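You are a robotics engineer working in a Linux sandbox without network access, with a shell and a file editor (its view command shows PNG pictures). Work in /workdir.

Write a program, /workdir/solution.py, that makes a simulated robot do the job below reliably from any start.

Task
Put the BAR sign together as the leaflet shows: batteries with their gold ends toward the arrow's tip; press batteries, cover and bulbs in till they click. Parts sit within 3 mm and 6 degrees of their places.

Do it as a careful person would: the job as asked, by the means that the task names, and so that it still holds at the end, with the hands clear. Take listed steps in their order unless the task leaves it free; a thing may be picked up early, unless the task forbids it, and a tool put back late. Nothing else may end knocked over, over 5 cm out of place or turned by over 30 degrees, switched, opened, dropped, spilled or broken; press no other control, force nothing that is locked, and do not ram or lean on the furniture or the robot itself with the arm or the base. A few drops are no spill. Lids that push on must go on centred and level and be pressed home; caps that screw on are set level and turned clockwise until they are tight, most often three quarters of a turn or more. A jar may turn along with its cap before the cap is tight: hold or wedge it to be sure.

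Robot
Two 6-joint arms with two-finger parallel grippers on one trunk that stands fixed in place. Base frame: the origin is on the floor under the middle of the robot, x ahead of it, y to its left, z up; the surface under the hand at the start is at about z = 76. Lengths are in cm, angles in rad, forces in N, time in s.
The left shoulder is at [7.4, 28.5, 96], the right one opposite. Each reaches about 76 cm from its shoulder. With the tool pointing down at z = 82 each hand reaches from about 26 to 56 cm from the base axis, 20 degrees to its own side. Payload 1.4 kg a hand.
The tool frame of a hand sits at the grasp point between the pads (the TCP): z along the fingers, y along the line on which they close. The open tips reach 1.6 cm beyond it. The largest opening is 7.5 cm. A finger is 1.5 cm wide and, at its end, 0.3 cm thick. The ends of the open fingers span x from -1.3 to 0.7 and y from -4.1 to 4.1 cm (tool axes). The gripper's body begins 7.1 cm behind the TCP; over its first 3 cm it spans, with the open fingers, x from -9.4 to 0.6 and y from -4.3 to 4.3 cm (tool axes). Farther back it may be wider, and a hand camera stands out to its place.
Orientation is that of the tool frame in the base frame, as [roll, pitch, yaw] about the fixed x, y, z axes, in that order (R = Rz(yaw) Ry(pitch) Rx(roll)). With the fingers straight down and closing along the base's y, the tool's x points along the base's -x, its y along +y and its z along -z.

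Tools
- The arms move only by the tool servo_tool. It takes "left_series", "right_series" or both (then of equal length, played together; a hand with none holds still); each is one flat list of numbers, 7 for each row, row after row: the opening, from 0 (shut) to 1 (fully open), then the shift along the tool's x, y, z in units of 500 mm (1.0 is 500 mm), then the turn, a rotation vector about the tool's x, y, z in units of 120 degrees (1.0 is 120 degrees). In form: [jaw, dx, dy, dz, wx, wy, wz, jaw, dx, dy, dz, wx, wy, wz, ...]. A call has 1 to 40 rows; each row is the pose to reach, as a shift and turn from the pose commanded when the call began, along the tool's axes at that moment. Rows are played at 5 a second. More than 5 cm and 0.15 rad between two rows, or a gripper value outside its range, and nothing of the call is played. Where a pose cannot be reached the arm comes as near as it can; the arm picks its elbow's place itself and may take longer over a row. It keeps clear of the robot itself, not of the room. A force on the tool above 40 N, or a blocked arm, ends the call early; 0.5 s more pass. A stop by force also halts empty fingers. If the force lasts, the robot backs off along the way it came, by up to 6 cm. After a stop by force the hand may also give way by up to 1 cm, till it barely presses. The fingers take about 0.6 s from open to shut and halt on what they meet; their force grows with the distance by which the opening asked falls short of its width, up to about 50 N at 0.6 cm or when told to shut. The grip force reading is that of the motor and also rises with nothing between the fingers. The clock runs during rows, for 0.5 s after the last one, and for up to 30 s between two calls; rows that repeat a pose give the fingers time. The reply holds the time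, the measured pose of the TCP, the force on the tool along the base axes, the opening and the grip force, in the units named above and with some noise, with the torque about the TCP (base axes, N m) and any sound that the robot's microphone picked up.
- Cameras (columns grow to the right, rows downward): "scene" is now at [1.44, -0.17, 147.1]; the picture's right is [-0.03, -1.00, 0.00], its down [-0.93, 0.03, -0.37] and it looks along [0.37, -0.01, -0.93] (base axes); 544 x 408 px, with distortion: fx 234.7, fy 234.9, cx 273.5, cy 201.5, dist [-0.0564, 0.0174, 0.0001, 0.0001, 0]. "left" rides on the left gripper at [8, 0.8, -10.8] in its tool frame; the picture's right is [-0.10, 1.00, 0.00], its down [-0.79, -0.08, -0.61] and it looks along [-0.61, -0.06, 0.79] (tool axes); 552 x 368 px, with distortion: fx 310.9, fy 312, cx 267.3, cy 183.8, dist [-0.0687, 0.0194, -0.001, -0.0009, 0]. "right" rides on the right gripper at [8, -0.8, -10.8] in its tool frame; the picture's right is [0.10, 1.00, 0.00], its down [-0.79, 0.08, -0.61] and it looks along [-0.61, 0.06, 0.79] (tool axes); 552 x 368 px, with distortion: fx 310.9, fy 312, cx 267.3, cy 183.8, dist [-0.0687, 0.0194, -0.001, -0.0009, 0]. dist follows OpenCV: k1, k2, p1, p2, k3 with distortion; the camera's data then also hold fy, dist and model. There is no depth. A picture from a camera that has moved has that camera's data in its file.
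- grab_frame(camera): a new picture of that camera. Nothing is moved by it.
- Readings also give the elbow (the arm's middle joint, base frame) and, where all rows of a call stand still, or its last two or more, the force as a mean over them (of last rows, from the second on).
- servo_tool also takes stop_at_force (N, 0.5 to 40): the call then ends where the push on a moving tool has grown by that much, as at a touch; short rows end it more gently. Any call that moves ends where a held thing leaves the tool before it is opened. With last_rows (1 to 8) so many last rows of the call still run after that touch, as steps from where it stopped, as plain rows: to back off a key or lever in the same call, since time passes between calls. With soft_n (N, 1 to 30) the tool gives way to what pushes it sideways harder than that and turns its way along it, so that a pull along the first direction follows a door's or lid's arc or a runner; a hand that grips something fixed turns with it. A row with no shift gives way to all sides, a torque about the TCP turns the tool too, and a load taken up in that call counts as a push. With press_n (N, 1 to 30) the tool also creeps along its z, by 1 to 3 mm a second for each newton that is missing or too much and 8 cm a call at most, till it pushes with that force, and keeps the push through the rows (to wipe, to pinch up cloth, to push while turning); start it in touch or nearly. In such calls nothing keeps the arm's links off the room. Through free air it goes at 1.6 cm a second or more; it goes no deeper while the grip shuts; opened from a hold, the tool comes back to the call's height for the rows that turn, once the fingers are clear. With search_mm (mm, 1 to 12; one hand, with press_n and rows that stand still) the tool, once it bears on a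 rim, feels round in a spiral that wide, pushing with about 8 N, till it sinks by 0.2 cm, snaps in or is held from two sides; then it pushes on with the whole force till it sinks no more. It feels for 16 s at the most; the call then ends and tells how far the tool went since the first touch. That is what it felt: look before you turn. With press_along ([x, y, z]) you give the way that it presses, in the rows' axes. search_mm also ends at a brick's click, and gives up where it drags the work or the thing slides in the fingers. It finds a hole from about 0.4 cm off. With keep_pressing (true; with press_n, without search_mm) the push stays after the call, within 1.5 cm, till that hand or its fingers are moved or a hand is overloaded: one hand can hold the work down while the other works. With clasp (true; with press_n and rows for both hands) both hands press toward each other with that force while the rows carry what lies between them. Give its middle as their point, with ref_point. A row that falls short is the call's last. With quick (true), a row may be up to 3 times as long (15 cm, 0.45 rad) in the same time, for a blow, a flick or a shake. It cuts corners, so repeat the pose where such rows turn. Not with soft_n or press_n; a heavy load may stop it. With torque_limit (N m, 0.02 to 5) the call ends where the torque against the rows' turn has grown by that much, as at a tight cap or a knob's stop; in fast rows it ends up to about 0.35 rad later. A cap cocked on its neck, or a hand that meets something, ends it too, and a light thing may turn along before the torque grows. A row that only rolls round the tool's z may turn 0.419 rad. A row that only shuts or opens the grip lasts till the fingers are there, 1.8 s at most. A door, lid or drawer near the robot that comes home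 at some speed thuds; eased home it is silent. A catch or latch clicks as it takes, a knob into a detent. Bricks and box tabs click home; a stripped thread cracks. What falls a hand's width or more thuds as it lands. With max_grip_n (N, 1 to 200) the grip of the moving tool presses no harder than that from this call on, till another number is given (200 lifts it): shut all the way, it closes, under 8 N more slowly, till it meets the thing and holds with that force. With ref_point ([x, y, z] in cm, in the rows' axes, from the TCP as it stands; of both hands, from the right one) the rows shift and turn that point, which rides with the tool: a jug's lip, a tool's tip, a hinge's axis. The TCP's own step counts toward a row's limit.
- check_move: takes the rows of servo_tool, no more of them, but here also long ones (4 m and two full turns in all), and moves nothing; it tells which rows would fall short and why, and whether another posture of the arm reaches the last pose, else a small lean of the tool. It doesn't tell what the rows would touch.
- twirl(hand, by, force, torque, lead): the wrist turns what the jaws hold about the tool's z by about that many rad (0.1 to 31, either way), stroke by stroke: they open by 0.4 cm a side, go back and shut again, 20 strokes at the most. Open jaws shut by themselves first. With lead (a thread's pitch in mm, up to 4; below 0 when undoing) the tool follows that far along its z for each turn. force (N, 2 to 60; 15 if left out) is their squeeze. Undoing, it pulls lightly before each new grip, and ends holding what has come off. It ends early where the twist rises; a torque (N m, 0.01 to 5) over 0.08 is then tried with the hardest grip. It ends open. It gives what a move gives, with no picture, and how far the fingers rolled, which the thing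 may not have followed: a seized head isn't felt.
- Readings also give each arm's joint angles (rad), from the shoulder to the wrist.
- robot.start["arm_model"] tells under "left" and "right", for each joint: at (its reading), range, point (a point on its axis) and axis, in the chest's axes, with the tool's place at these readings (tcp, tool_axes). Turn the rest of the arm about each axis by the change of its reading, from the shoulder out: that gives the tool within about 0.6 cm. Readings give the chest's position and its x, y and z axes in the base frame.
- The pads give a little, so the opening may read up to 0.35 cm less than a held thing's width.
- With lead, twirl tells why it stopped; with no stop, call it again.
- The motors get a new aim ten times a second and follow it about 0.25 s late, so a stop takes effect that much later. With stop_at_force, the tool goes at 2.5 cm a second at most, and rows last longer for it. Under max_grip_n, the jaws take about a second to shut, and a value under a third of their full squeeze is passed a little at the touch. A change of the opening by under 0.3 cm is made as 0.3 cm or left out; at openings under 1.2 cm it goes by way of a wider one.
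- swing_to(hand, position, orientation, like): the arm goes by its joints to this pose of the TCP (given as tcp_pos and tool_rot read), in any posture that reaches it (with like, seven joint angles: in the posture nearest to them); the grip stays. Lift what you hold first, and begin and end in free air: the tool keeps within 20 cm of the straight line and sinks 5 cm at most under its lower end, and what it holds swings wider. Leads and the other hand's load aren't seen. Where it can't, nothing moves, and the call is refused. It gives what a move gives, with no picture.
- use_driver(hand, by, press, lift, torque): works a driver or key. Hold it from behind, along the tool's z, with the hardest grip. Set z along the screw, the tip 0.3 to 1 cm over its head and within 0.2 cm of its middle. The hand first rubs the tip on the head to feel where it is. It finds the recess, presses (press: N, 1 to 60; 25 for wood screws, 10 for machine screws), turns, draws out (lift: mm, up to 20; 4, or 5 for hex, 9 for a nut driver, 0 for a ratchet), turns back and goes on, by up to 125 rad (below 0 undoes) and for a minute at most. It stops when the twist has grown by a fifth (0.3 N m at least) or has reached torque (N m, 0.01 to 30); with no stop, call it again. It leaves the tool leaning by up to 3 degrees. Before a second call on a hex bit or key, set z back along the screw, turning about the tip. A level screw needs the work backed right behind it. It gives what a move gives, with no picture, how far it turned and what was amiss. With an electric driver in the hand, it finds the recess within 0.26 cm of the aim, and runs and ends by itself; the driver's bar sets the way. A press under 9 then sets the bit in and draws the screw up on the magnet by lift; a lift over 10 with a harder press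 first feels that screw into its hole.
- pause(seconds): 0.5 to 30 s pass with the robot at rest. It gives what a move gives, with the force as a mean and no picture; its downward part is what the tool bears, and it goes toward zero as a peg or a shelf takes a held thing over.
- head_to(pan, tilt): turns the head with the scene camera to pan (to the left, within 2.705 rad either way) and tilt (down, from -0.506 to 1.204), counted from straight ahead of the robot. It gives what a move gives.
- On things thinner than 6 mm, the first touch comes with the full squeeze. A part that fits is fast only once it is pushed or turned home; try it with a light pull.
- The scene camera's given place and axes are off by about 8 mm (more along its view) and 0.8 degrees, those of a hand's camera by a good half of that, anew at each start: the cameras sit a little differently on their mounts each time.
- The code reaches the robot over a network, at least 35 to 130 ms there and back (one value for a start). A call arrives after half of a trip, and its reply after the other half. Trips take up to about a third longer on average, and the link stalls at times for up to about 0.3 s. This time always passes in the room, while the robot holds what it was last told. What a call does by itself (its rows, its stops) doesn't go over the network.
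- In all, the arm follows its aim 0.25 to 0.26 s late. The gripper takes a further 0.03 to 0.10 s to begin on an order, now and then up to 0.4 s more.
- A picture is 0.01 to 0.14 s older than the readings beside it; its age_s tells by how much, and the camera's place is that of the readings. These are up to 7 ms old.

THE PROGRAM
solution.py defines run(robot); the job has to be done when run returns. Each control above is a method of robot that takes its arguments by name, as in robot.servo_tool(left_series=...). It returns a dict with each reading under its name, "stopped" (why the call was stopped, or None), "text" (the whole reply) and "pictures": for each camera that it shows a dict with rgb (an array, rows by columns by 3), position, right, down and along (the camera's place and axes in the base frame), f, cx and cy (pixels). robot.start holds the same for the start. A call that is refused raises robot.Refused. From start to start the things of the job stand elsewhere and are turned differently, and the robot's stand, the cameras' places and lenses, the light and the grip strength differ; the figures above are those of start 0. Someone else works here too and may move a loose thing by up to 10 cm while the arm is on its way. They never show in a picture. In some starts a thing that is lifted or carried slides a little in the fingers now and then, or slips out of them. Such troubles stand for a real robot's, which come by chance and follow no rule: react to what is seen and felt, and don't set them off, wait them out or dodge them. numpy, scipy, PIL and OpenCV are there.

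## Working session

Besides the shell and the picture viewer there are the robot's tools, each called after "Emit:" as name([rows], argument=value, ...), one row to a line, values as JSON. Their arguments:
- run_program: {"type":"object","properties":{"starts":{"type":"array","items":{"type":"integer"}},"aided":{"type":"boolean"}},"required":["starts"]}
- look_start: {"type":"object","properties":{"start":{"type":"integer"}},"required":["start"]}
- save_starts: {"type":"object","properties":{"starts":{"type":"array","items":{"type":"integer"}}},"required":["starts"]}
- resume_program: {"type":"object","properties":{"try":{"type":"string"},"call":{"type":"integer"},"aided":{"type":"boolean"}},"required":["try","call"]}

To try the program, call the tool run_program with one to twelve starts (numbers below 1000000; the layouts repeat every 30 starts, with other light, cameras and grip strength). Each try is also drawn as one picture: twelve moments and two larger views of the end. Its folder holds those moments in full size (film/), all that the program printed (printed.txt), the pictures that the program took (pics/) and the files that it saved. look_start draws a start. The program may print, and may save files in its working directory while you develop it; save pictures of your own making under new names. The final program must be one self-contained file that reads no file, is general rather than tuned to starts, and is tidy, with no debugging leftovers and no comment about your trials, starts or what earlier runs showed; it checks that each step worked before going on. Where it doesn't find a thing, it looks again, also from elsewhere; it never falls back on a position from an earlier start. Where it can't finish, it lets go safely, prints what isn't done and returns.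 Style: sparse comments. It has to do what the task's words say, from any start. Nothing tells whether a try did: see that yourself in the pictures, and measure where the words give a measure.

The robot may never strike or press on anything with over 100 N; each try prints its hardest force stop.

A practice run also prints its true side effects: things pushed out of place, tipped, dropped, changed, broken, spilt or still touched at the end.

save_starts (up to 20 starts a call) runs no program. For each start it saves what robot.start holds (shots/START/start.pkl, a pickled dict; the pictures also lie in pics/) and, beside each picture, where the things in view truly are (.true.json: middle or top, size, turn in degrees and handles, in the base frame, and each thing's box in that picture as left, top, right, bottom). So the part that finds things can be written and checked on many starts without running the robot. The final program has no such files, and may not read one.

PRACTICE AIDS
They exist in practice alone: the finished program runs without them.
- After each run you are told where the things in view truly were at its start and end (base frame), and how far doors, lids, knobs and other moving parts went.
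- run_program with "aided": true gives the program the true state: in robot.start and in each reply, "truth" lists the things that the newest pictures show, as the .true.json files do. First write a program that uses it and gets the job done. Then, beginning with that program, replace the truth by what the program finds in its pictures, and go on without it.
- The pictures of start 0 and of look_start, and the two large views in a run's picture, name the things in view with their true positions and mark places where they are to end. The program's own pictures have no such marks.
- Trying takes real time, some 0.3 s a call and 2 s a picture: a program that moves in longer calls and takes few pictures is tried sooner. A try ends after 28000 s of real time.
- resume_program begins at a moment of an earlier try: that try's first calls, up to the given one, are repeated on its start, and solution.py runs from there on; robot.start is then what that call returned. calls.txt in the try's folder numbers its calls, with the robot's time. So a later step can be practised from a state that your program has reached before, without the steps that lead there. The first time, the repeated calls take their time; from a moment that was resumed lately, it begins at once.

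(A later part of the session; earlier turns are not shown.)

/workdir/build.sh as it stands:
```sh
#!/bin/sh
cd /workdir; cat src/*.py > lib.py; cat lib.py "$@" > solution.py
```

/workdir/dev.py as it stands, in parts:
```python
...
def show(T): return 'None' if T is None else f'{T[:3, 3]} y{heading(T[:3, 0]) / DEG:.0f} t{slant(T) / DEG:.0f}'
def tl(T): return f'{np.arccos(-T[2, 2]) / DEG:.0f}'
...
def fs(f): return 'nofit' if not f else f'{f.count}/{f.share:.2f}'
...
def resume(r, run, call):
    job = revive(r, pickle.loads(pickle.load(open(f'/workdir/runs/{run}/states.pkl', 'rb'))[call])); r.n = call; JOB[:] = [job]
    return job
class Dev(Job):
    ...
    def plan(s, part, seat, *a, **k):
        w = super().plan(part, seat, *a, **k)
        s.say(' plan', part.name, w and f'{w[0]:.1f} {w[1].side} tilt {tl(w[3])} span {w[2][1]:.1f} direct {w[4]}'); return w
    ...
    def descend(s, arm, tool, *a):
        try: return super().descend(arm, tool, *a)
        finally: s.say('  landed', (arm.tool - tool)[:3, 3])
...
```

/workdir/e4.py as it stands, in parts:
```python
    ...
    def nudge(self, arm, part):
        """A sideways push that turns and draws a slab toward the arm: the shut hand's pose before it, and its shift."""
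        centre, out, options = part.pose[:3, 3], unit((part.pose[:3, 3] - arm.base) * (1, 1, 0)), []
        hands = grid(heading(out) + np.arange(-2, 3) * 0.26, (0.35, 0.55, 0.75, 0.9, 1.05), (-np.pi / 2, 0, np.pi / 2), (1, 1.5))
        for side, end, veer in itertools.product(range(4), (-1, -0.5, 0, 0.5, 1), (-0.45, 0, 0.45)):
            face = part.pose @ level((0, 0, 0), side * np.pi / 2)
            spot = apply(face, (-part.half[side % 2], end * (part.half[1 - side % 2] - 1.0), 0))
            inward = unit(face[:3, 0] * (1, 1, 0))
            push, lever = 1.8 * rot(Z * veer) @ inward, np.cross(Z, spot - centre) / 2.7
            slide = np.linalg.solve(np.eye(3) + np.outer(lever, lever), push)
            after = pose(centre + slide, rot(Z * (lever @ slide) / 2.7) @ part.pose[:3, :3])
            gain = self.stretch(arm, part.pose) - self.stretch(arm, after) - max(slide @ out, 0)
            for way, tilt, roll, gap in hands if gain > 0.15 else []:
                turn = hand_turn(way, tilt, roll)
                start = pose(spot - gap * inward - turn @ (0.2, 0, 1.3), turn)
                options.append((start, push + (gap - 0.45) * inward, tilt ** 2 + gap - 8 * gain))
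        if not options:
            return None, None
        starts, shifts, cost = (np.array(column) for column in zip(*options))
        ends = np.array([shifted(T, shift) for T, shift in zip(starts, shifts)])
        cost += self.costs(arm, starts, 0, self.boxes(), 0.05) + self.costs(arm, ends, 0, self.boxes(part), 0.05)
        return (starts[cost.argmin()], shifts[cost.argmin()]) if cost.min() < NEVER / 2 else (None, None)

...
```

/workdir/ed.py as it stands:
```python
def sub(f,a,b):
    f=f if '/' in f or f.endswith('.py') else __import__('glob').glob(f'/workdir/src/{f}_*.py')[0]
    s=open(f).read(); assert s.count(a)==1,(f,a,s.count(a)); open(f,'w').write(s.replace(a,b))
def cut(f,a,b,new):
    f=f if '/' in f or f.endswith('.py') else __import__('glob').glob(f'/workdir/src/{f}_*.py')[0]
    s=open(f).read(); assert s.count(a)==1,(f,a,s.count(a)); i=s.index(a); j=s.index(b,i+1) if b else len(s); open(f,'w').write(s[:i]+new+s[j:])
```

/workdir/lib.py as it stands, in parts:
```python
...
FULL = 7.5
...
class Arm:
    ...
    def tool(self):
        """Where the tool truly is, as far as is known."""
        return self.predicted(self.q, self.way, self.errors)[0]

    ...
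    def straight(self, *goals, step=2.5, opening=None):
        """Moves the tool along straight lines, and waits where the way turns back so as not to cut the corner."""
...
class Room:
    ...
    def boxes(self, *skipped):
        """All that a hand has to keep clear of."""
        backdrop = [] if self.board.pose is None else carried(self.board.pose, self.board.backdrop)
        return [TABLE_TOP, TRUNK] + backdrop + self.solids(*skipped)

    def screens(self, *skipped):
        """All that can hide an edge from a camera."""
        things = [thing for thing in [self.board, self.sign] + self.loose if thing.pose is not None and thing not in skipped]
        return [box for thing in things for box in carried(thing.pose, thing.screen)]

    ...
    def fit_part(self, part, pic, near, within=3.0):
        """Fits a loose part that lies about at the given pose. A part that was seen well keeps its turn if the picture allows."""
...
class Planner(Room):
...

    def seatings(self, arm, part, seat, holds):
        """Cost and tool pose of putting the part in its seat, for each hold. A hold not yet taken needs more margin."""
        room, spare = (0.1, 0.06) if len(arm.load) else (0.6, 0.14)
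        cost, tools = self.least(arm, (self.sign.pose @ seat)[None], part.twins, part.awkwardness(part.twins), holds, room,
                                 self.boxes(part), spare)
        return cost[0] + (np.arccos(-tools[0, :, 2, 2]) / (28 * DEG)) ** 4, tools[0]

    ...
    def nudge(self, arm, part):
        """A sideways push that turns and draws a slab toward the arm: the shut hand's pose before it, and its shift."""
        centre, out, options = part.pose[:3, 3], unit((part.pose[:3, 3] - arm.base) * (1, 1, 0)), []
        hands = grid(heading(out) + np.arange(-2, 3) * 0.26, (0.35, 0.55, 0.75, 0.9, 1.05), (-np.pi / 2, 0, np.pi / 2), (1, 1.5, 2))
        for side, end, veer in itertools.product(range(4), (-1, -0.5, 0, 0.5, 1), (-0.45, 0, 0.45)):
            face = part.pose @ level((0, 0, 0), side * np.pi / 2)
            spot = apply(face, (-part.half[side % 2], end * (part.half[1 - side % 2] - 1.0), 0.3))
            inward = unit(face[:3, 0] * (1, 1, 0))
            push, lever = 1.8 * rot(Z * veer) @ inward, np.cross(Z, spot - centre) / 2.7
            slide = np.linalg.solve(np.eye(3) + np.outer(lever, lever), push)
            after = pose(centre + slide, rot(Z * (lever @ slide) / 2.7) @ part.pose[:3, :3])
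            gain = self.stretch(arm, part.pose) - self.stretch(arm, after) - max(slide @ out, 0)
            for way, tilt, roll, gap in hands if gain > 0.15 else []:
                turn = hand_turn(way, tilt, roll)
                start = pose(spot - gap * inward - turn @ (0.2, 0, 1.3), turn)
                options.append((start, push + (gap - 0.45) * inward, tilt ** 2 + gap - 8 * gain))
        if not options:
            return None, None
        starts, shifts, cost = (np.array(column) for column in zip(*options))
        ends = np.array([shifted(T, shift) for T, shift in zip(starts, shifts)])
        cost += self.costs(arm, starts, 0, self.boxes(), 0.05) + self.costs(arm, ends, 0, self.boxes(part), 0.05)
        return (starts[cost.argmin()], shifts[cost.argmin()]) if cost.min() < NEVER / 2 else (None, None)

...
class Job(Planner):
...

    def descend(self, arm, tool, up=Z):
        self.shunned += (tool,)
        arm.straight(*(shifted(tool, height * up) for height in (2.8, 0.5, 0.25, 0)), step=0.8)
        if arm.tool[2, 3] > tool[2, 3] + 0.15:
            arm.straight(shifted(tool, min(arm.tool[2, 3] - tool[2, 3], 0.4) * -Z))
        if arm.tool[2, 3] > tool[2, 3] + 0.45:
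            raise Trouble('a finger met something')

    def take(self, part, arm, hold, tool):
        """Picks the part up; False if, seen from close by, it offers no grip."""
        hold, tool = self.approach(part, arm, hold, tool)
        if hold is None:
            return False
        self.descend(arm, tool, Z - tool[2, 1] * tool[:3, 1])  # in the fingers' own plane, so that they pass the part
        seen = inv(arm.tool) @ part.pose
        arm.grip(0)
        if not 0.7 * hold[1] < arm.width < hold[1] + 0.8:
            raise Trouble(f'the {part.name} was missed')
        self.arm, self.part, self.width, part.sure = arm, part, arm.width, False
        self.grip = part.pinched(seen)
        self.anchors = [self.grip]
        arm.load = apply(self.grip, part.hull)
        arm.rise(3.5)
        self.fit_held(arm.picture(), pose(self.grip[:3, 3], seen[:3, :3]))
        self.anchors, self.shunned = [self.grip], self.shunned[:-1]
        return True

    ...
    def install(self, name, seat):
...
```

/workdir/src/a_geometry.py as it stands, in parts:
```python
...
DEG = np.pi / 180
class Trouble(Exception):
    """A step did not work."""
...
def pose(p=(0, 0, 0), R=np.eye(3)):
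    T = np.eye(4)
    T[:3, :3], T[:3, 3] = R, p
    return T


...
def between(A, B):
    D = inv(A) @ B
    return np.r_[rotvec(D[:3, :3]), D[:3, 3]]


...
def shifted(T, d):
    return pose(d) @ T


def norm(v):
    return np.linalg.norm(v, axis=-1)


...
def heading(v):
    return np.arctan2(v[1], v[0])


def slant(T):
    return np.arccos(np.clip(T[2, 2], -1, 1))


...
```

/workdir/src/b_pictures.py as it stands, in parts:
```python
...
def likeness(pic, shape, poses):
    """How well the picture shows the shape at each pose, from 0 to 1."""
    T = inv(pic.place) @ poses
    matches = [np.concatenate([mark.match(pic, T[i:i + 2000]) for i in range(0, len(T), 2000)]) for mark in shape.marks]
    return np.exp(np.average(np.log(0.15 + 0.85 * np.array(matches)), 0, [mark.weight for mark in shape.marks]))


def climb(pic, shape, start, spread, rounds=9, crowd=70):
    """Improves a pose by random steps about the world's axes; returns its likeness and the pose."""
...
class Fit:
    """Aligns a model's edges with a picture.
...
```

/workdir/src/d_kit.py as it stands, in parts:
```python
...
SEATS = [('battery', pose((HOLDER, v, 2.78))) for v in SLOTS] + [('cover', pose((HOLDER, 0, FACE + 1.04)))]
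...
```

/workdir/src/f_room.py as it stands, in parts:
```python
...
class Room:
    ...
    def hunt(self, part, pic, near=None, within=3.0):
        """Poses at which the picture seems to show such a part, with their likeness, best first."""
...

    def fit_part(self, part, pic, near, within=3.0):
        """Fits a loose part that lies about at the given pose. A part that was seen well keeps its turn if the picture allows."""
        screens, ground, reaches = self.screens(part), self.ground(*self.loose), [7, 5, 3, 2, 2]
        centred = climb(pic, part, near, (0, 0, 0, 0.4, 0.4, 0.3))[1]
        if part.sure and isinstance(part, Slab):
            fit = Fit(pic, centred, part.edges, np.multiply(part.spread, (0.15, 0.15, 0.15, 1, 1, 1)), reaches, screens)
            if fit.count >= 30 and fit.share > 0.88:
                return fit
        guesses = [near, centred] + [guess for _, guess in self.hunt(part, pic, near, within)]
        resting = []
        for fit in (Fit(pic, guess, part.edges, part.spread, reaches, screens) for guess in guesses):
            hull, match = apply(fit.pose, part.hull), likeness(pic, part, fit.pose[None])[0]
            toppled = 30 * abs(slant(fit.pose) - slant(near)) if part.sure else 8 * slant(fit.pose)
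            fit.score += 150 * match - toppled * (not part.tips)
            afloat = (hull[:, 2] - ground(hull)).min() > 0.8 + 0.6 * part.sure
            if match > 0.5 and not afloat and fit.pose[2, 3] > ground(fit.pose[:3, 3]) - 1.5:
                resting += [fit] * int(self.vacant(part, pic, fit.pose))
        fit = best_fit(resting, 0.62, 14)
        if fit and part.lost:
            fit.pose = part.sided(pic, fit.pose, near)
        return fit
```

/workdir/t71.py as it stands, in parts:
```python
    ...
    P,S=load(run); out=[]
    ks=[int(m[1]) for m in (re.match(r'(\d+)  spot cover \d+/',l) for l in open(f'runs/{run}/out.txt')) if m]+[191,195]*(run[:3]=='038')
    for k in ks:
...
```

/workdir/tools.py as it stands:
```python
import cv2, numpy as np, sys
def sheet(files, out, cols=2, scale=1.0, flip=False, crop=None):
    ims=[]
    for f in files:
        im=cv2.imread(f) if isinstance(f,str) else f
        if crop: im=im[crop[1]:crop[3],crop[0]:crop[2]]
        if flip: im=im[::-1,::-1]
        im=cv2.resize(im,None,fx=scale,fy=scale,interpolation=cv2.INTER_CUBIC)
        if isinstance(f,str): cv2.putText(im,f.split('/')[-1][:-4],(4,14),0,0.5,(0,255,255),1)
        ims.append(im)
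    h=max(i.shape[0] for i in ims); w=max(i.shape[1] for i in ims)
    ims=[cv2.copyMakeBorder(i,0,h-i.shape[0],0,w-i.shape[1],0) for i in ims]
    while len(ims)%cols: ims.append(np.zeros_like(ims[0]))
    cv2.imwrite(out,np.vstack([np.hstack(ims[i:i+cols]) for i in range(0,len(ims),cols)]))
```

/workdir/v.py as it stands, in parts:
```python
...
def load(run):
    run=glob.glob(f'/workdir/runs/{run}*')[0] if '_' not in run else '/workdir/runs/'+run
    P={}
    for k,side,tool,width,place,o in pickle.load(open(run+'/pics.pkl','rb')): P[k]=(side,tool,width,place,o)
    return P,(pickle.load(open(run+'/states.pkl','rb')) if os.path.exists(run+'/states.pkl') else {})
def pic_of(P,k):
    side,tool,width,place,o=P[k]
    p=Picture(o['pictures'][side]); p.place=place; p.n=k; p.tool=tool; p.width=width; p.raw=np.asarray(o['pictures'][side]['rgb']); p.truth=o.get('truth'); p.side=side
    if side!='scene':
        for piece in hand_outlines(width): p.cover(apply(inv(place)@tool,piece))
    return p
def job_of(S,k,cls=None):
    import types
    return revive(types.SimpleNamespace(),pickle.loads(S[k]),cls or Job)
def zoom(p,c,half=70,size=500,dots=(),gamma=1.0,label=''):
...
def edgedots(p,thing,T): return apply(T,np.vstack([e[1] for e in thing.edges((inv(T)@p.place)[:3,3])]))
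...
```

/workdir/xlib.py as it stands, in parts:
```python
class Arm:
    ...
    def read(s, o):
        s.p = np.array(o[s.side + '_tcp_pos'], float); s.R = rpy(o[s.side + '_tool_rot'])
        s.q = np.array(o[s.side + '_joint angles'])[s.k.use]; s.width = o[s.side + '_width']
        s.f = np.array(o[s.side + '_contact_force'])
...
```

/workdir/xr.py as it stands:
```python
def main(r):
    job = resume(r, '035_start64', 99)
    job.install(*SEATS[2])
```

```bash
cd /workdir && grep -v "AUDIT\|board\|REVIEW\|spot tile\|obs " runs/043_start64/out.txt | cut -c1-150 | head -70
```

```text
99 ADVANCE cover [-13.27   0.  ] t 0 real 1
99  plan cover None
99  FREE cover
99  TURN cover
101  spot cover 50/0.98 [ 72.52 -39.33  76.81] y148 t12 T[71.0, -39.7, 78.1] y59 t15
101   landed [ 2.02 -5.85  4.77]
Trying again: a pose is out of reach.
104 ADVANCE cover [-13.27   0.  ] t 185 real 21
106  spot cover 81/0.99 [ 71.38 -37.75  78.52] y-121 t15 T[71.0, -39.7, 78.1] y59 t15
108  plan cover None
108  FREE cover
108  TURN cover
110  spot cover 51/1.00 [ 71.81 -38.92  77.91] y-33 t18 T[71.0, -39.7, 78.1] y59 t15
110   landed [-7.53 -2.02  6.41]
Trying again: a pose is out of reach.
113 ADVANCE cover [-13.27   0.  ] t 210 real 55
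115  spot cover 82/1.00 [ 71.4  -37.94  78.43] y-121 t15 T[71.0, -39.7, 78.1] y59 t15
117  plan cover None
117  FREE cover
117  TURN cover
119  spot cover 46/0.98 [ 71.48 -38.12  78.45] y-121 t16 T[71.0, -39.7, 78.1] y59 t15
120   landed [-0.05 -0.07 -0.04]
123 ADVANCE cover [-13.27   0.  ] t 235 real 94
126  spot cover 81/0.99 [ 72.65 -37.14  78.17] y-108 t13 T[72.2, -38.9, 77.9] y71 t13
126  plan cover None
126  FREE cover
126  TURN cover
129  spot cover 44/0.98 [ 72.52 -37.02  78.25] y-108 t12 T[72.2, -38.9, 77.9] y71 t13
131   landed [ 0.05 -0.06 -0.21]
134 ADVANCE cover [-13.27   0.  ] t 264 real 138
137  spot cover 79/0.96 [ 73.18 -35.92  78.17] y85 t13 T[72.8, -37.8, 77.7] y84 t13
137  plan cover None
137  FREE cover
137  TURN cover
140  spot cover 51/1.00 [ 72.97 -35.64  78.34] y85 t12 T[72.8, -37.8, 77.7] y84 t13
142   landed [ 0.08 -0.09 -0.23]
145 ADVANCE cover [-13.27   0.  ] t 292 real 180
148  spot cover 78/0.95 [ 73.26 -34.02  78.18] y88 t13 T[73.0, -36.0, 77.7] y87 t13
148  plan cover None
148  FREE cover
148  TURN cover
151  spot cover 46/0.98 [ 73.09 -33.78  78.39] y88 t13 T[73.0, -36.0, 77.7] y87 t13
153   landed [ 0.02  0.07 -0.55]
156 ADVANCE cover [-13.27   0.  ] t 321 real 224
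159  spot cover 72/0.88 [ 73.38 -33.89  78.31] y89 t13 T[73.2, -35.9, 77.7] y89 t13
159  plan cover None
159  FREE cover
159  TURN cover
162  spot cover 51/1.00 [ 73.59 -34.05  78.01] y89 t13 T[73.2, -35.9, 77.7] y89 t13
164   landed [ 0.08 -0.12  0.03]
167 ADVANCE cover [-13.27   0.  ] t 350 real 264
170  spot cover 76/0.93 [ 73.1  -33.37  78.28] y-94 t13 T[72.9, -35.5, 77.7] y85 t13
170  plan cover None
170  FREE cover
170  TURN cover
173  spot cover 51/0.98 [ 73.05 -33.36  78.31] y-94 t13 T[72.9, -35.5, 77.7] y85 t13
175   landed [ 0.05 -0.   -0.19]
178 ADVANCE cover [-13.27   0.  ] t 379 real 309
181  spot cover 67/0.82 [ 73.15 -33.66  78.38] y-90 t14 T[73.0, -35.5, 77.7] y88 t13
183  spot cover 74/0.90 [ 73.37 -33.74  77.86] y88 t14 T[73.0, -35.5, 77.7] y88 t13
183  plan cover None
183  FREE cover
183  TURN cover
185  spot cover 47/0.96 [ 73.09 -33.21  78.36] y89 t13 T[73.0, -35.5, 77.7] y88 t13
187   landed [ 0.02 -0.01 -0.37]
190 ADVANCE cover [-13.27   0.  ] t 409 real 352
193  spot cover 77/0.94 [ 73.36 -33.52  78.22] y88 t13 T[73.1, -35.5, 77.7] y88 t13
193  plan cover None
193  FREE cover
193  TURN cover
```

```bash
cd /workdir && cp src_bak_039/d_kit.py src/d_kit.py && python3 - <<'E'
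from ed import *
sub('g',"(1, 1.5, 2))","(1, 1.5))")
sub('g',"- 1.0), 0.3))","- 1.0), 0))")
sub('h',"""        self.descend(arm, tool, Z - tool[2, 1] * tool[:3, 1])  # in the fingers' own plane, so that they pass the part
""","""        self.descend(arm, tool, self.way_in(part, arm, tool))
""")
sub('g',"""    def seatings(self, arm""","""    def way_in(self, part, arm, tool):
        \"\"\"The way down to a grip: upright in the fingers' plane or, where that grazes something, along the fingers.\"\"\"
        upright, along = Z - tool[2, 1] * tool[:3, 1], tool[:3, 2] / tool[2, 2]
        gaps = [arm.gaps(np.array([shifted(tool, height * way) for height in (1, 2, 3)]), self.boxes(part), arm.width).min()
                for way in (upright, along)]
        return along if gaps[0] < min(0.9, gaps[1] - 0.3) else upright

    def seatings(self, arm""")
E
./build.sh dev.py xr.py; cat > q6.py <<'E'
from v import *
import re
n=0
for d in sorted(glob.glob('runs/03[25]_start*'))+['runs/040_start64']:
    run=d[5:]; txt=open(d+'/out.txt').read()
    S=pickle.load(open(d+'/states.pkl','rb'))
    for k,name in re.findall(r'^(\d+)  plan (cover|tile .)',txt,re.M):
        k=int(k)
        if k not in S: continue
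        job=job_of(S,k); job.shunned=()
        part=[p for p in job.parts if p.name==name][0]
        if part.pose is None or part.pose[0,3]<52: continue
        w=job.plan(part,dict(SEATS)[name])
        if not w: continue
        n+=1; arm,tool=w[1],w[3]; arm.width=min(w[2][1]+part.room,FULL)
        ways=Z - tool[2, 1] * tool[:3, 1], tool[:3, 2] / tool[2, 2]
        gaps=[arm.gaps(np.array([shifted(tool, h*way) for h in (1,2,3)]), job.boxes(part), arm.width).min() for way in ways]
        if gaps[0]<1.0: print(run,k,name,tl(tool),np.round(gaps,2),gaps[0]<min(0.9,gaps[1]-0.3),flush=True)
print(n)
E
timeout 550 python3 q6.py
```

```text
032_start37 150 tile B 50 [0.9  0.23] False
032_start40 144 tile B 29 [1.   0.45] False
035_start64 99 cover 51 [0.29 0.3 ] False
035_start64 110 cover 51 [0.31 0.27] False
035_start64 121 cover 51 [0.07 0.88] True
035_start64 132 cover 51 [0.28 0.34] False
035_start64 143 cover 51 [0.26 0.39] False
035_start68 216 tile R 44 [0.8  0.83] False
035_start75 124 tile B 38 [0.84 0.46] False
035_start78 234 tile R 30 [0.84 0.56] False
040_start64 99 cover 51 [0.29 0.3 ] False
040_start64 110 cover 51 [0.29 0.33] False
040_start64 123 cover 51 [0.26 0.29] False
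040_start64 134 cover 51 [0.28 0.34] False
040_start64 147 cover 51 [0.2  0.26] False
040_start64 164 cover 51 [0.27 0.32] False
040_start64 179 cover 51 [0.29 0.33] False
040_start64 192 cover 51 [0.01 0.84] True
040_start64 209 cover 51 [0.29 0.26] False
040_start64 222 cover 51 [0.24 0.36] False
101
```

Emit:
resume_program(try="035_start64", call=99, aided=true)

```text
start 64: the program ran to its end; ended at 320 s after 70 calls; force stops 0; side effects: none; picture: runs/044_start64/film.png
truly, at the start (base frame, cm): cream letter tile middle [57.1, -20.1, 78.2], turned -66.0 degrees; yellow letter tile middle [58.2, -30.6, 78.2], turned 88.0 degrees; teal letter tile middle [57.5, -43.5, 78.2], turned 173.0 degrees; yellow globe bulb middle [43.9, -21.5, 79.9], turned -90.0 degrees; yellow globe bulb middle [49.7, -21.5, 79.9], turned -90.0 degrees; white globe bulb middle [43.9, -33.5, 79.9], turned -90.0 degrees; white globe bulb middle [49.7, -33.5, 79.9], turned -90.0 degrees; yellow globe bulb middle [49.7, -27.5, 79.9], turned -90.0 degrees; yellow globe bulb middle [49.7, -39.5, 79.9], turned -90.0 degrees; white globe bulb middle [43.9, -39.5, 79.9], turned -90.0 degrees; yellow globe bulb middle [43.9, -27.5, 79.9], turned -90.0 degrees; battery middle [42.2, 10.6, 77.9], turned -99.0 degrees; battery middle [40.7, 29.3, 77.9], turned -168.0 degrees; battery cover middle [71.0, -39.7, 78.2], turned 59.0 degrees; blunt pencil middle [42.5, -65.1, 76.4], turned -91.0 degrees; blunt pencil middle [44.7, -65.1, 76.4], turned -90.0 degrees
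truly, at the end (base frame, cm): cream letter tile middle [57.1, -20.1, 78.2], turned -66.0 degrees; yellow letter tile middle [34.4, -47.6, 77.0], turned 0.0 degrees; teal letter tile middle [57.5, -43.5, 78.2], turned 173.0 degrees; yellow globe bulb middle [43.9, -21.5, 79.9], turned -90.0 degrees; yellow globe bulb middle [49.7, -21.5, 79.9], turned -90.0 degrees; white globe bulb middle [43.9, -33.5, 79.9], turned -90.0 degrees; white globe bulb middle [49.7, -33.5, 79.9], turned -90.0 degrees; yellow globe bulb middle [49.7, -27.5, 79.9], turned -90.0 degrees; yellow globe bulb middle [49.7, -39.5, 79.9], turned -90.0 degrees; white globe bulb middle [43.9, -39.5, 79.9], turned -90.0 degrees; yellow globe bulb middle [43.9, -27.5, 79.9], turned -90.0 degrees; battery cover middle [56.0, 28.4, 80.1], turned 90.0 degrees; arrow sign middle [56.0, 14.9, 78.8], turned -90.0 degrees; folded booklet middle [51.0, 58.0, 76.1], turned 5.0 degrees; booklet stapler middle [79.5, 48.0, 79.1], turned -90.0 degrees; leaflet middle [82.9, 6.0, 89.3], turned -92.0 degrees
truly, parts that move: coin sorter crank turns from 0 (shut) to 360 (open) degrees: -0 at the start, -0 to -0 on the way, -0 at the end; coin tube rack slides from 0 (shut) to 40 (open) mm: -0 at the start, -0 to -0 on the way, 0 at the end
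```

```bash
cd /workdir && grep -v "AUDIT\|board\|REVIEW\|spot tile\|obs " runs/044_start64/out.txt | cut -c1-150 | head -50
```

```text
99 ADVANCE cover [-13.27   0.  ] t 0 real 1
99  plan cover 17.3 right tilt 51 span 7.0 direct False
101  spot cover 74/0.90 [ 71.23 -37.76  78.57] y59 t16 T[71.0, -39.7, 78.1] y59 t15
103   landed [0.48 0.04 1.46]
Trying again: a finger met something.
106 ADVANCE cover [-13.27   0.  ] t 186 real 21
108  spot cover 81/0.99 [ 71.38 -38.07  78.45] y59 t15 T[71.0, -39.7, 78.1] y59 t15
110  plan cover 21.1 right tilt 51 span 7.0 direct False
112  spot cover 64/0.78 [ 71.19 -37.75  78.56] y59 t15 T[71.0, -39.7, 78.1] y59 t15
114   landed [ 0.86 -0.4   2.43]
Trying again: a finger met something.
117 ADVANCE cover [-13.27   0.  ] t 214 real 56
119  spot cover 82/1.00 [ 71.36 -38.04  78.41] y59 t15 T[71.0, -39.7, 78.1] y59 t15
121  plan cover 25.8 right tilt 51 span 7.0 direct False
123  spot cover 76/0.93 [ 71.19 -37.77  78.51] y59 t16 T[71.0, -39.7, 78.1] y59 t15
125  spot cover 70/0.85 [ 71.22 -37.84  78.45] y58 t16 T[71.0, -39.7, 78.1] y59 t15
127   landed [ 0.21 -0.14  1.03]
Trying again: a finger met something.
130 ADVANCE cover [-13.27   0.  ] t 245 real 89
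132  spot cover 80/0.98 [ 71.41 -38.09  78.43] y59 t15 T[71.0, -39.7, 78.1] y59 t15
134  plan cover 26.5 right tilt 51 span 7.0 direct False
136  spot cover 72/0.88 [ 71.18 -37.67  78.64] y59 t15 T[71.0, -39.7, 78.1] y59 t15
137   landed [-0.1  -0.08  0.03]
140   held 51/0.68 d[ 0.13  0.08 -0.11] [ 1.1 -1.   1. ] w6.59 at [0.32 0.08 2.92]
140  set down 
142   held 56/0.75 d[-0.01  0.04  0.04] [ 0.2 -0.  -0. ] w6.59 at [0.31 0.12 2.97]
148  spot cover 81/0.99 [34.93 13.8  76.99] y-178 t0 T[34.7, 12.4, 77.0] y-178 t0
148 ADVANCE cover [-13.27   0.  ] t 284 real 141
148  plan cover 1.7 left tilt 0 span 5.9 direct True
151  spot cover 81/0.99 [34.77 13.83 77.25] y-177 t0 T[34.7, 12.4, 77.0] y-178 t0
152   landed [-0.01  0.03 -0.09]
155   held 55/1.00 d[-0.03 -0.   -0.08] [ 0.3  0.3 -0.1] w5.81 at [ 0.06 -0.    1.25]
    164 servo l 5  [56.06 28.13 80.97] F [-4.   0.2 15.4] w 5.81  snap
164   pressed True
```

```bash
cd /workdir && cat > q7.py <<'E'
from v import *
P,S=load('040_start64')
for k in (99,110,147,222):
    job=job_of(S,k); job.shunned=(); part=job.parts[2]
    w=job.plan(part,SEATS[2][1]); arm,tool=w[1],w[3]
    up,al=Z - tool[2, 1] * tool[:3, 1], tool[:3, 2] / tool[2, 2]
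    for s in (0,0.33,0.66,1):
        way=up+s*(al-up)
        print(k,s,arm.gaps(np.array([shifted(tool,h*way) for h in (0,0.5,1,1.5,2,2.8)]),job.boxes(part),7.5))
E
python3 q7.py
```

```text
99 0 [0.4  0.38 0.36 0.34 0.33 0.3 ]
99 0.33 [0.4  0.57 0.75 0.88 1.01 1.17]
99 0.66 [0.4  0.76 1.08 1.32 1.55 1.23]
99 1 [0.4  0.94 1.36 1.28 0.77 0.31]
110 0 [0.42 0.39 0.36 0.34 0.33 0.3 ]
110 0.33 [0.42 0.57 0.75 0.9  1.05 1.21]
110 0.66 [0.42 0.76 1.1  1.37 1.55 1.25]
110 1 [0.42 0.96 1.42 1.28 0.78 0.33]
147 0 [0.35 0.31 0.28 0.26 0.24 0.21]
147 0.33 [0.35 0.49 0.66 0.83 0.97 1.15]
147 0.66 [0.35 0.68 1.03 1.31 1.54 1.26]
147 1 [0.35 0.87 1.35 1.37 0.84 0.3 ]
222 0 [0.4  0.36 0.33 0.3  0.28 0.25]
222 0.33 [0.4  0.53 0.7  0.87 1.01 1.2 ]
222 0.66 [0.4  0.72 1.07 1.36 1.59 1.29]
222 1 [0.4  0.91 1.41 1.33 0.83 0.37]
```

```bash
cd /workdir && python3 - <<'E'
from ed import *
cut('g',"    def way_in(self","    def seatings(self, arm",'''    def way_in(self, part, arm, tool):
        """The way down to a grip: upright in the fingers' plane or, where that grazes something, slanting from behind."""
        upright = Z - tool[2, 1] * tool[:3, 1]
        slanting = 0.4 * upright + 0.6 * tool[:3, 2] / tool[2, 2]
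        gaps = [arm.gaps(np.array([shifted(tool, height * way) for height in (1, 2, 3)]), self.boxes(part), arm.width).min()
                for way in (upright, slanting)]
        return slanting if gaps[0] < min(0.9, gaps[1] - 0.3) else upright

''')
E
./build.sh dev.py xr.py
```

```text
(no output)
```

Emit:
resume_program(try="035_start64", call=99, aided=true)

```text
start 64: the program ran to its end; ended at 517 s after 131 calls; force stops 0; side effects: none; picture: runs/045_start64/film.png
truly, at the start (base frame, cm): cream letter tile middle [57.1, -20.1, 78.2], turned -66.0 degrees; yellow letter tile middle [58.2, -30.6, 78.2], turned 88.0 degrees; teal letter tile middle [57.5, -43.5, 78.2], turned 173.0 degrees; yellow globe bulb middle [43.9, -21.5, 79.9], turned -90.0 degrees; yellow globe bulb middle [49.7, -21.5, 79.9], turned -90.0 degrees; white globe bulb middle [43.9, -33.5, 79.9], turned -90.0 degrees; white globe bulb middle [49.7, -33.5, 79.9], turned -90.0 degrees; yellow globe bulb middle [49.7, -27.5, 79.9], turned -90.0 degrees; yellow globe bulb middle [49.7, -39.5, 79.9], turned -90.0 degrees; white globe bulb middle [43.9, -39.5, 79.9], turned -90.0 degrees; yellow globe bulb middle [43.9, -27.5, 79.9], turned -90.0 degrees; battery middle [42.2, 10.6, 77.9], turned -99.0 degrees; battery middle [40.7, 29.3, 77.9], turned -168.0 degrees; battery cover middle [71.0, -39.7, 78.2], turned 59.0 degrees; blunt pencil middle [42.5, -65.1, 76.4], turned -91.0 degrees; blunt pencil middle [44.7, -65.1, 76.4], turned -90.0 degrees
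truly, at the end (base frame, cm): cream letter tile middle [57.1, -20.1, 78.2], turned -66.0 degrees; yellow letter tile middle [34.4, -47.6, 77.0], turned 0.0 degrees; teal letter tile middle [57.5, -43.5, 78.2], turned 173.0 degrees; yellow globe bulb middle [43.9, -21.5, 79.9], turned -90.0 degrees; yellow globe bulb middle [49.7, -21.5, 79.9], turned -90.0 degrees; white globe bulb middle [43.9, -33.5, 79.9], turned -90.0 degrees; white globe bulb middle [49.7, -33.5, 79.9], turned -90.0 degrees; yellow globe bulb middle [49.7, -27.5, 79.9], turned -90.0 degrees; yellow globe bulb middle [49.7, -39.5, 79.9], turned -90.0 degrees; white globe bulb middle [43.9, -39.5, 79.9], turned -90.0 degrees; yellow globe bulb middle [43.9, -27.5, 79.9], turned -90.0 degrees; battery middle [54.5, 28.4, 79.9], turned -91.0 degrees; battery middle [57.5, 28.4, 79.9], turned -90.0 degrees; battery cover middle [74.0, -37.9, 77.7], turned 47.0 degrees; expired member card middle [52.0, -59.0, 76.0], turned -85.0 degrees; junk postcard middle [61.0, -58.0, 76.1], turned -93.0 degrees
truly, parts that move: coin sorter crank turns from 0 (shut) to 360 (open) degrees: -0 at the start, -0 to -0 on the way, 0 at the end; coin tube rack slides from 0 (shut) to 40 (open) mm: -0 at the start, -0 to -0 on the way, 0 at the end
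EXC    job.install(*SEATS[2])
    ~~~~~~~~~~~^^^^^^^^^^^
  File "solution.py", line 1895, in install
    raise Trouble(f'the {name} is not in its place')
<run_path>.Trouble: the cover is not in its place
```

```bash
cd /workdir && grep -v "AUDIT\|board\|REVIEW\|spot tile\|obs " runs/045_start64/out.txt | cut -c1-150 | head -40
```

```text
99 ADVANCE cover [-13.27   0.  ] t 0 real 1
99  plan cover 17.3 right tilt 51 span 7.0 direct False
101  spot cover 77/0.94 [ 71.21 -37.8   78.43] y58 t17 T[71.0, -39.7, 78.1] y59 t15
103   landed [0.2  0.11 0.81]
Trying again: a finger met something.
106 ADVANCE cover [-13.27   0.  ] t 188 real 25
108  spot cover 82/1.00 [ 71.39 -38.12  78.46] y59 t15 T[71.0, -39.7, 78.1] y59 t15
110  plan cover 20.9 right tilt 51 span 7.0 direct False
112  spot cover 76/0.93 [ 71.28 -37.78  78.43] y58 t17 T[71.0, -39.7, 78.1] y59 t15
114  spot cover 45/0.94 [ 71.19 -37.86  78.33] y58 t17 T[71.0, -39.7, 78.1] y59 t15
116   landed [0.2  0.02 0.85]
Trying again: a finger met something.
119 ADVANCE cover [-13.27   0.  ] t 218 real 69
121  spot cover 82/1.00 [ 71.47 -38.07  78.38] y59 t15 T[71.0, -39.7, 78.1] y59 t15
123  plan cover 24.9 right tilt 51 span 7.0 direct False
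125  spot cover 69/0.84 [ 71.13 -37.65  78.55] y59 t16 T[71.0, -39.7, 78.1] y59 t15
127   landed [0.11 0.15 0.63]
Trying again: a finger met something.
130 ADVANCE cover [-13.27   0.  ] t 247 real 109
132  spot cover 82/1.00 [ 71.42 -38.12  78.43] y59 t15 T[71.0, -39.7, 78.1] y59 t15
134  plan cover 27.7 right tilt 51 span 7.0 direct False
136  spot cover 74/0.90 [ 71.22 -37.79  78.43] y59 t16 T[71.0, -39.7, 78.1] y59 t15
138  spot cover 80/0.98 [ 71.38 -37.82  78.38] y61 t15 T[71.0, -39.7, 78.1] y59 t15
140  spot cover 76/0.93 [ 71.28 -37.84  78.46] y59 t17 T[71.0, -39.7, 78.1] y59 t15
142  spot cover 59/0.72 [ 71.22 -37.03  78.21] y78 t21 T[71.0, -39.7, 78.1] y59 t15
143   landed [ 0.   -0.03  0.12]
Trying again: the cover was missed.
148 ADVANCE cover [-13.27   0.  ] t 282 real 161
150  spot cover 82/1.00 [ 74.5  -36.27  77.9 ] y-133 t9 T[74.0, -37.9, 77.7] y47 t9
152  plan cover None
152  FREE cover
152  TURN cover
Trying again: the cover cannot be gripped.
154 ADVANCE cover [-13.27   0.  ] t 301 real 184
156  spot cover 79/0.96 [ 74.35 -36.22  78.01] y-133 t9 T[74.0, -37.9, 77.7] y47 t9
158  plan cover None
158  FREE cover
158  TURN cover
Trying again: the cover cannot be gripped.
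160 ADVANCE cover [-13.27   0.  ] t 317 real 206
```

```bash
cd /workdir && grep -n "^class Fit" -A75 src/b_pictures.py; grep -n "^def best_fit" -A16 src/b_pictures.py; cat > q8.py <<'E'
from v import *
ims=[]
for run,k in (('045_start64',142),('045_start64',125),('040_start64',196),('040_start64',213),('040_start64',211),('044_start64',112)):
    P,S=load(run); job=job_of(S,k); p=pic_of(P,k); part=job.parts[2]
    near=part.pose; screens=job.screens(part)
    centred = climb(p, part, near, (0, 0, 0, 0.4, 0.4, 0.3))[1]
    f=Fit(p, centred, part.edges, np.multiply(part.spread, (0.15, 0.15, 0.15, 1, 1, 1)), [7, 5, 3, 2, 2], screens)
    g=job.fit_part(part,p,near,1.5)
    print(run,k,part.sure,show(near),'| held',fs(f),round(f.score),show(f.pose),round(likeness(p,part,f.pose[None])[0],2),'| chosen',fs(g),round(g.score),show(g.pose),round(likeness(p,part,g.pose[None])[0],2))
    ims.append(zoom(p,near[:3,3],half=90,size=500,dots=[(edgedots(p,part,f.pose),(0,255,0)),(edgedots(p,part,g.pose),(0,0,255))],gamma=0.6))
cv2.imwrite('v/a.png',np.vstack([np.hstack(ims[:3]),np.hstack(ims[3:])]))
E
python3 q8.py
```

```text
275:class Fit:
276-    """Aligns a model's edges with a picture.
277-
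278-    guess is the model's pose in the world, edges a function of the eye in the model's frame, and
279-    spread tells how far the guess may be off, as a motion of the frame pivot (given in the world).
280-    Edges can be hidden by boxes in the world and by own ones, given in the model's frame.
281-    A seventh unknown is the number of pixels by which blur and glare swell a coloured outline.
282-    """
283-
284-    def __init__(self, pic, guess, edges, spread, reaches, boxes=(), pivot=None, start=None, own=()):
285-        pivot = pose(guess[:3, 3]) if pivot is None else pivot
286-        before, after = inv(pic.place) @ pivot, inv(pivot) @ guess
287-        prior = np.diag(1 / np.square([*spread, SWELL]))
288-        d = np.zeros(7) if start is None else np.r_[between(pivot, start @ inv(after)), 0]
289-        info, self.count, self.share, self.score = np.zeros((7, 7)), 0, 0.0, 0.0
290-        for reach in reaches:
291-            T = before @ motion(d[:6]) @ after
292-            screens = carried(inv(pic.place @ T), boxes)
293-            P, uv, normal, outline, seen = find_edges(pic, T, edges(inv(T)[:3, 3]), reach, screens, own)
294-            if len(P) < 6:
295-                self.count, self.share = 0, 0.0
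296-                break
297-
298-            def miss(d):
299-                return ((pic.project(apply(before @ motion(d[:6]) @ after, P)) - uv) * normal).sum(1) + d[6] * outline
300-
301-            noise = max(0.35, reach / 5)
302-            for _ in range(4):
303-                r = miss(d)
304-                J = np.array([miss(d + e) - r for e in np.eye(7) * 1e-5]).T / 1e-5
305-                weighted = J.T / (noise ** 2 + r ** 2) / 3
306-                info = weighted @ J
307-                d = d - np.linalg.solve(info + prior, weighted @ r + prior @ d)
308-            self.count = int((np.abs(miss(d)) < 0.8).sum())
309-            self.share, self.score = self.count / seen, 2 * self.count - seen - d @ prior @ d
310-        self.pose = pivot @ motion(d[:6]) @ after
311-        self.info = info[:6, :6] - np.outer(info[6, :6], info[6, :6]) / (info + prior)[6, 6]
312-
313-
314-def best_fit(fits, least, count, enough=2):
315-    """The best of the fits that match a share and a count of their edge points. A share of enough ends the trying."""
316-    good = []
317-    for fit in fits:
318-        if fit.count >= count and fit.share > least:
319-            good.append(fit)
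320-            if fit.share > enough:
321-                break
322-    return max(good, key=lambda fit: fit.score, default=None)
323-
324-
314:def best_fit(fits, least, count, enough=2):
315-    """The best of the fits that match a share and a count of their edge points. A share of enough ends the trying."""
316-    good = []
317-    for fit in fits:
318-        if fit.count >= count and fit.share > least:
319-            good.append(fit)
320-            if fit.share > enough:
321-                break
322-    return max(good, key=lambda fit: fit.score, default=None)
323-
324-
045_start64 142 True [ 71.28 -37.84  78.46] y59 t17 | held 36/0.75 19 [ 70.9  -37.73  78.55] y59 t17 0.73 | chosen 59/0.72 163 [ 71.22 -37.03  78.21] y78 t21 0.85
045_start64 125 True [ 71.47 -38.07  78.38] y59 t15 | held 72/0.88 61 [ 71.12 -37.65  78.55] y59 t16 0.82 | chosen 69/0.84 179 [ 71.13 -37.65  78.55] y59 t16 0.83
040_start64 196 True [ 71.12 -37.69  78.57] y59 t15 | held 52/0.63 16 [ 70.87 -37.82  78.5 ] y59 t17 0.74 | chosen 63/0.77 169 [ 71.26 -37.15  78.02] y78 t22 0.87
040_start64 213 True [ 71.17 -37.76  78.56] y59 t16 | held 46/0.56 5 [ 70.73 -37.8   78.6 ] y59 t17 0.76 | chosen 74/0.90 183 [ 70.88 -38.    78.47] y52 t17 0.8
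040_start64 211 True [ 71.42 -38.09  78.43] y59 t15 | held 65/0.79 47 [ 71.16 -37.76  78.56] y59 t16 0.79 | chosen 65/0.79 166 [ 71.17 -37.76  78.56] y59 t16 0.79
044_start64 112 True [ 71.38 -38.07  78.45] y59 t15 | held 64/0.78 45 [ 71.18 -37.75  78.57] y59 t15 0.81 | chosen 64/0.78 166 [ 71.19 -37.75  78.56] y59 t15 0.81
```

View /workdir/v/a.png

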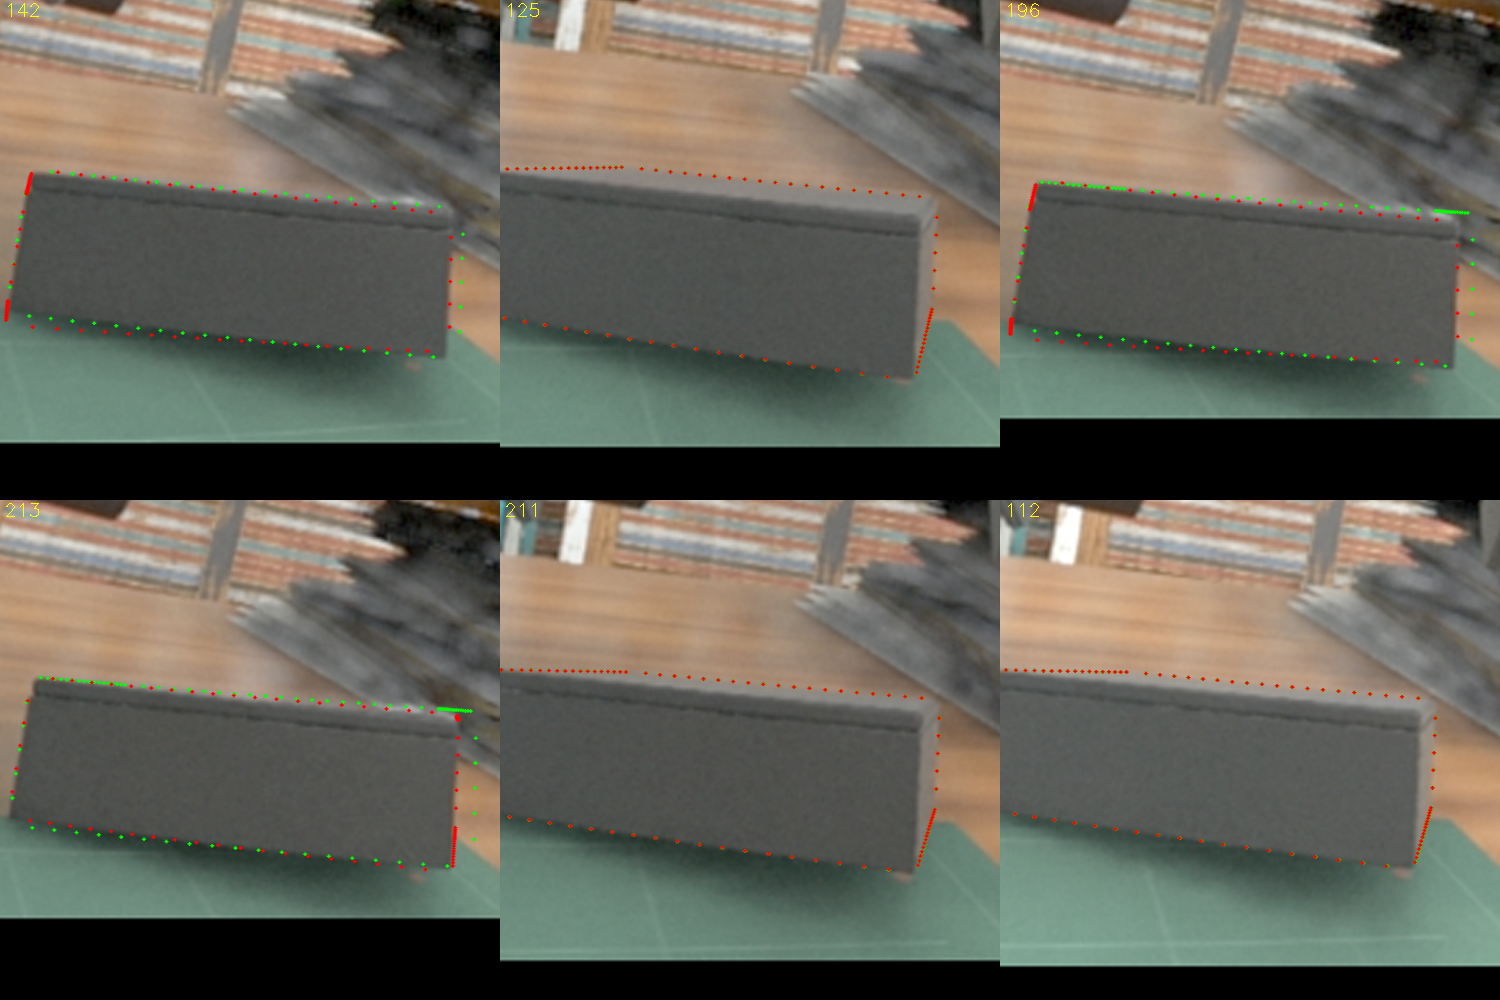

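```bash
cd /workdir && python3 - <<'E'
from ed import *
cut('f',"        if part.sure and isinstance(part, Slab):\n            fit = Fit(pic, centred","            hull, match = apply",'''        steady = []
        if part.sure and isinstance(part, Slab):
            spread = np.multiply(part.spread, (0.15, 0.15, 0.15, 1, 1, 1))
            for guess, first in itertools.product((centred, near), ([], [14, 10])):
                steady.append(Fit(pic, guess, part.edges, spread, first + reaches, screens))
                steady[-1].score += 35
                if steady[-1].count >= 30 and steady[-1].share > 0.88:
                    return steady[-1]
        guesses = [near, centred] + [guess for _, guess in self.hunt(part, pic, near, within)]
        resting = []
        for fit in steady + [Fit(pic, guess, part.edges, part.spread, reaches, screens) for guess in guesses]:
''')
E
./build.sh dev.py xr.py; cat > q9.py <<'E'
from v import *
import re,sys
old={}
src=open('src_bak_041/f_room.py').read(); i=src.index('    def fit_part'); import textwrap; exec(textwrap.dedent(src[i:]),globals(),old)
def err(f,t):
    if not f: return 'nofit'
    return f"{fs(f)} dy{(heading(f.pose[:3,0])/DEG-t[0]+90)%180-90:.0f} dt{min(slant(f.pose)/DEG,180-slant(f.pose)/DEG)-t[1]:.0f} {f.pose[:3,3]}"
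n=c=0
for run in sys.argv[1:]:
    P,S=load(run); txt=open(f'runs/{run}/out.txt').read()
    for k,name,sh,ty,tt in re.findall(r'^(\d+)  spot (cover|tile .) (\S+) .*T\[.*\] y(-?\d+) t(\d+)',txt,re.M):
        k=int(k)
        if k not in S or P[k][0]=='scene' or sh!='nofit' and float(sh.split('/')[1])>0.93: continue
        job=job_of(S,k); part=[p for p in job.parts if p.name==name][0]
        if not part.sure or part.pose is None: continue
        p=pic_of(P,k); a=old['fit_part'](job,part,p,part.pose,1.5); b=job.fit_part(part,p,part.pose,1.5); n+=1
        if bool(a)!=bool(b) or a and norm(between(a.pose,b.pose)*(6,6,6,1,1,1))>0.2 and norm(between(a.pose@part.twins[-1],b.pose)*(6,6,6,1,1,1))>0.2:
            c+=1; print(run,k,name,'|',err(a,(int(ty),int(tt))),'|',err(b,(int(ty),int(tt))),flush=True)
print(n,c)
E
(timeout 560 python3 q9.py 045_start64 040_start64 043_start64 032_start34 > o1.txt 2>&1 &  timeout 560 python3 q9.py 035_start6{0,1,2,5,6,8,9} 035_start7{5,8} 031_start31 031_start48 > o2.txt 2>&1; wait); cat o1.txt o2.txt
```

```text
045_start64 142 cover | 59/0.72 dy19 dt6 [ 71.22 -37.03  78.21] | 42/0.88 dy-0 dt2 [ 71.24 -37.83  78.41]
040_start64 138 cover | 62/0.76 dy19 dt7 [ 71.24 -37.08  78.08] | 45/0.94 dy-1 dt2 [ 71.2  -37.83  78.38]
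040_start64 140 cover | nofit | 33/0.69 dy18 dt7 [ 71.15 -36.95  78.16]
040_start64 151 cover | 63/0.77 dy19 dt6 [ 71.23 -37.09  78.14] | 70/0.85 dy-1 dt2 [ 71.29 -37.91  78.37]
040_start64 168 cover | 59/0.72 dy-3 dt1 [ 71.19 -37.95  78.43] | 42/0.88 dy-0 dt0 [ 71.32 -37.88  78.36]
040_start64 181 cover | 75/0.91 dy-0 dt2 [ 71.23 -37.76  78.44] | 67/0.82 dy0 dt0 [ 71.18 -37.74  78.57]
040_start64 196 cover | 63/0.77 dy19 dt7 [ 71.26 -37.15  78.02] | 77/0.94 dy-0 dt1 [ 71.27 -37.91  78.32]
040_start64 200 cover | 69/0.84 dy-2 dt-1 [ 71.16 -37.94  78.44] | 79/0.96 dy2 dt-0 [ 71.41 -37.85  78.43]
040_start64 213 cover | 74/0.90 dy-7 dt2 [ 70.88 -38.    78.47] | 73/0.89 dy-0 dt1 [ 71.28 -37.92  78.35]
043_start64 218 cover | 53/0.93 dy-88 dt-2 [ 73.95 -34.48  77.25] | 50/0.98 dy1 dt-0 [ 73.15 -33.23  78.33]
043_start64 276 cover | 53/0.93 dy-88 dt-1 [ 73.89 -34.01  77.26] | 50/1.00 dy1 dt-0 [ 73.09 -32.79  78.29]
032_start34 165 cover | 74/0.90 dy1 dt-0 [ 70.84 -39.44  78.67] | 73/0.89 dy-1 dt0 [ 70.71 -39.45  78.75]
40 12
035_start78 127 cover | 73/0.89 dy2 dt-1 [ 75.89 -31.17  77.95] | 40/0.83 dy1 dt0 [ 75.97 -31.19  77.87]
031_start48 112 cover | 61/0.74 dy-3 dt-0 [ 77.78 -32.64  77.91] | 64/0.78 dy-0 dt-0 [ 77.68 -32.57  77.96]
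39 2
```

```bash
cd /workdir && python3 - <<'E'
from ed import *
cut('h',"    def descend(self","    def take(self",'''    def descend(self, arm, tool, up=Z):
        """Goes down to a tool pose. A leaning hand that rubs on something eases back a little."""
        self.shunned += (tool,)
        arm.straight(*(shifted(tool, height * up) for height in (2.8, 0.5, 0.25, 0)), step=0.8)
        high = arm.tool[2, 3] - tool[2, 3]
        if high > 0.15:
            arm.straight(shifted(tool, -min(high, 0.4) * Z - 0.5 * (high > 0.45) * tool[:3, 2] * (1, 1, 0)))
        if arm.tool[2, 3] > tool[2, 3] + 0.45:
            raise Trouble('a finger met something')

''')
E
cat > xr.py <<'E'
def main(r):
    run, call = ('035_start64', 99) if r.start['t'] > 160 else ('032_start34', 84)
    job = resume(r, run, call)
    job.install(*SEATS[2])
E
grep -n "^ *\(84\|99\)\b" runs/032_start34/calls.txt runs/035_start64/calls.txt | cut -c1-120; ./build.sh dev.py xr.py
```

```text
runs/032_start34/calls.txt:84:84 153.4 s grab_frame
runs/032_start34/calls.txt:99:99 183.4 s grab_frame
runs/035_start64/calls.txt:84:84 148.8 s servo_tool
runs/035_start64/calls.txt:99:99 170.2 s grab_frame
```

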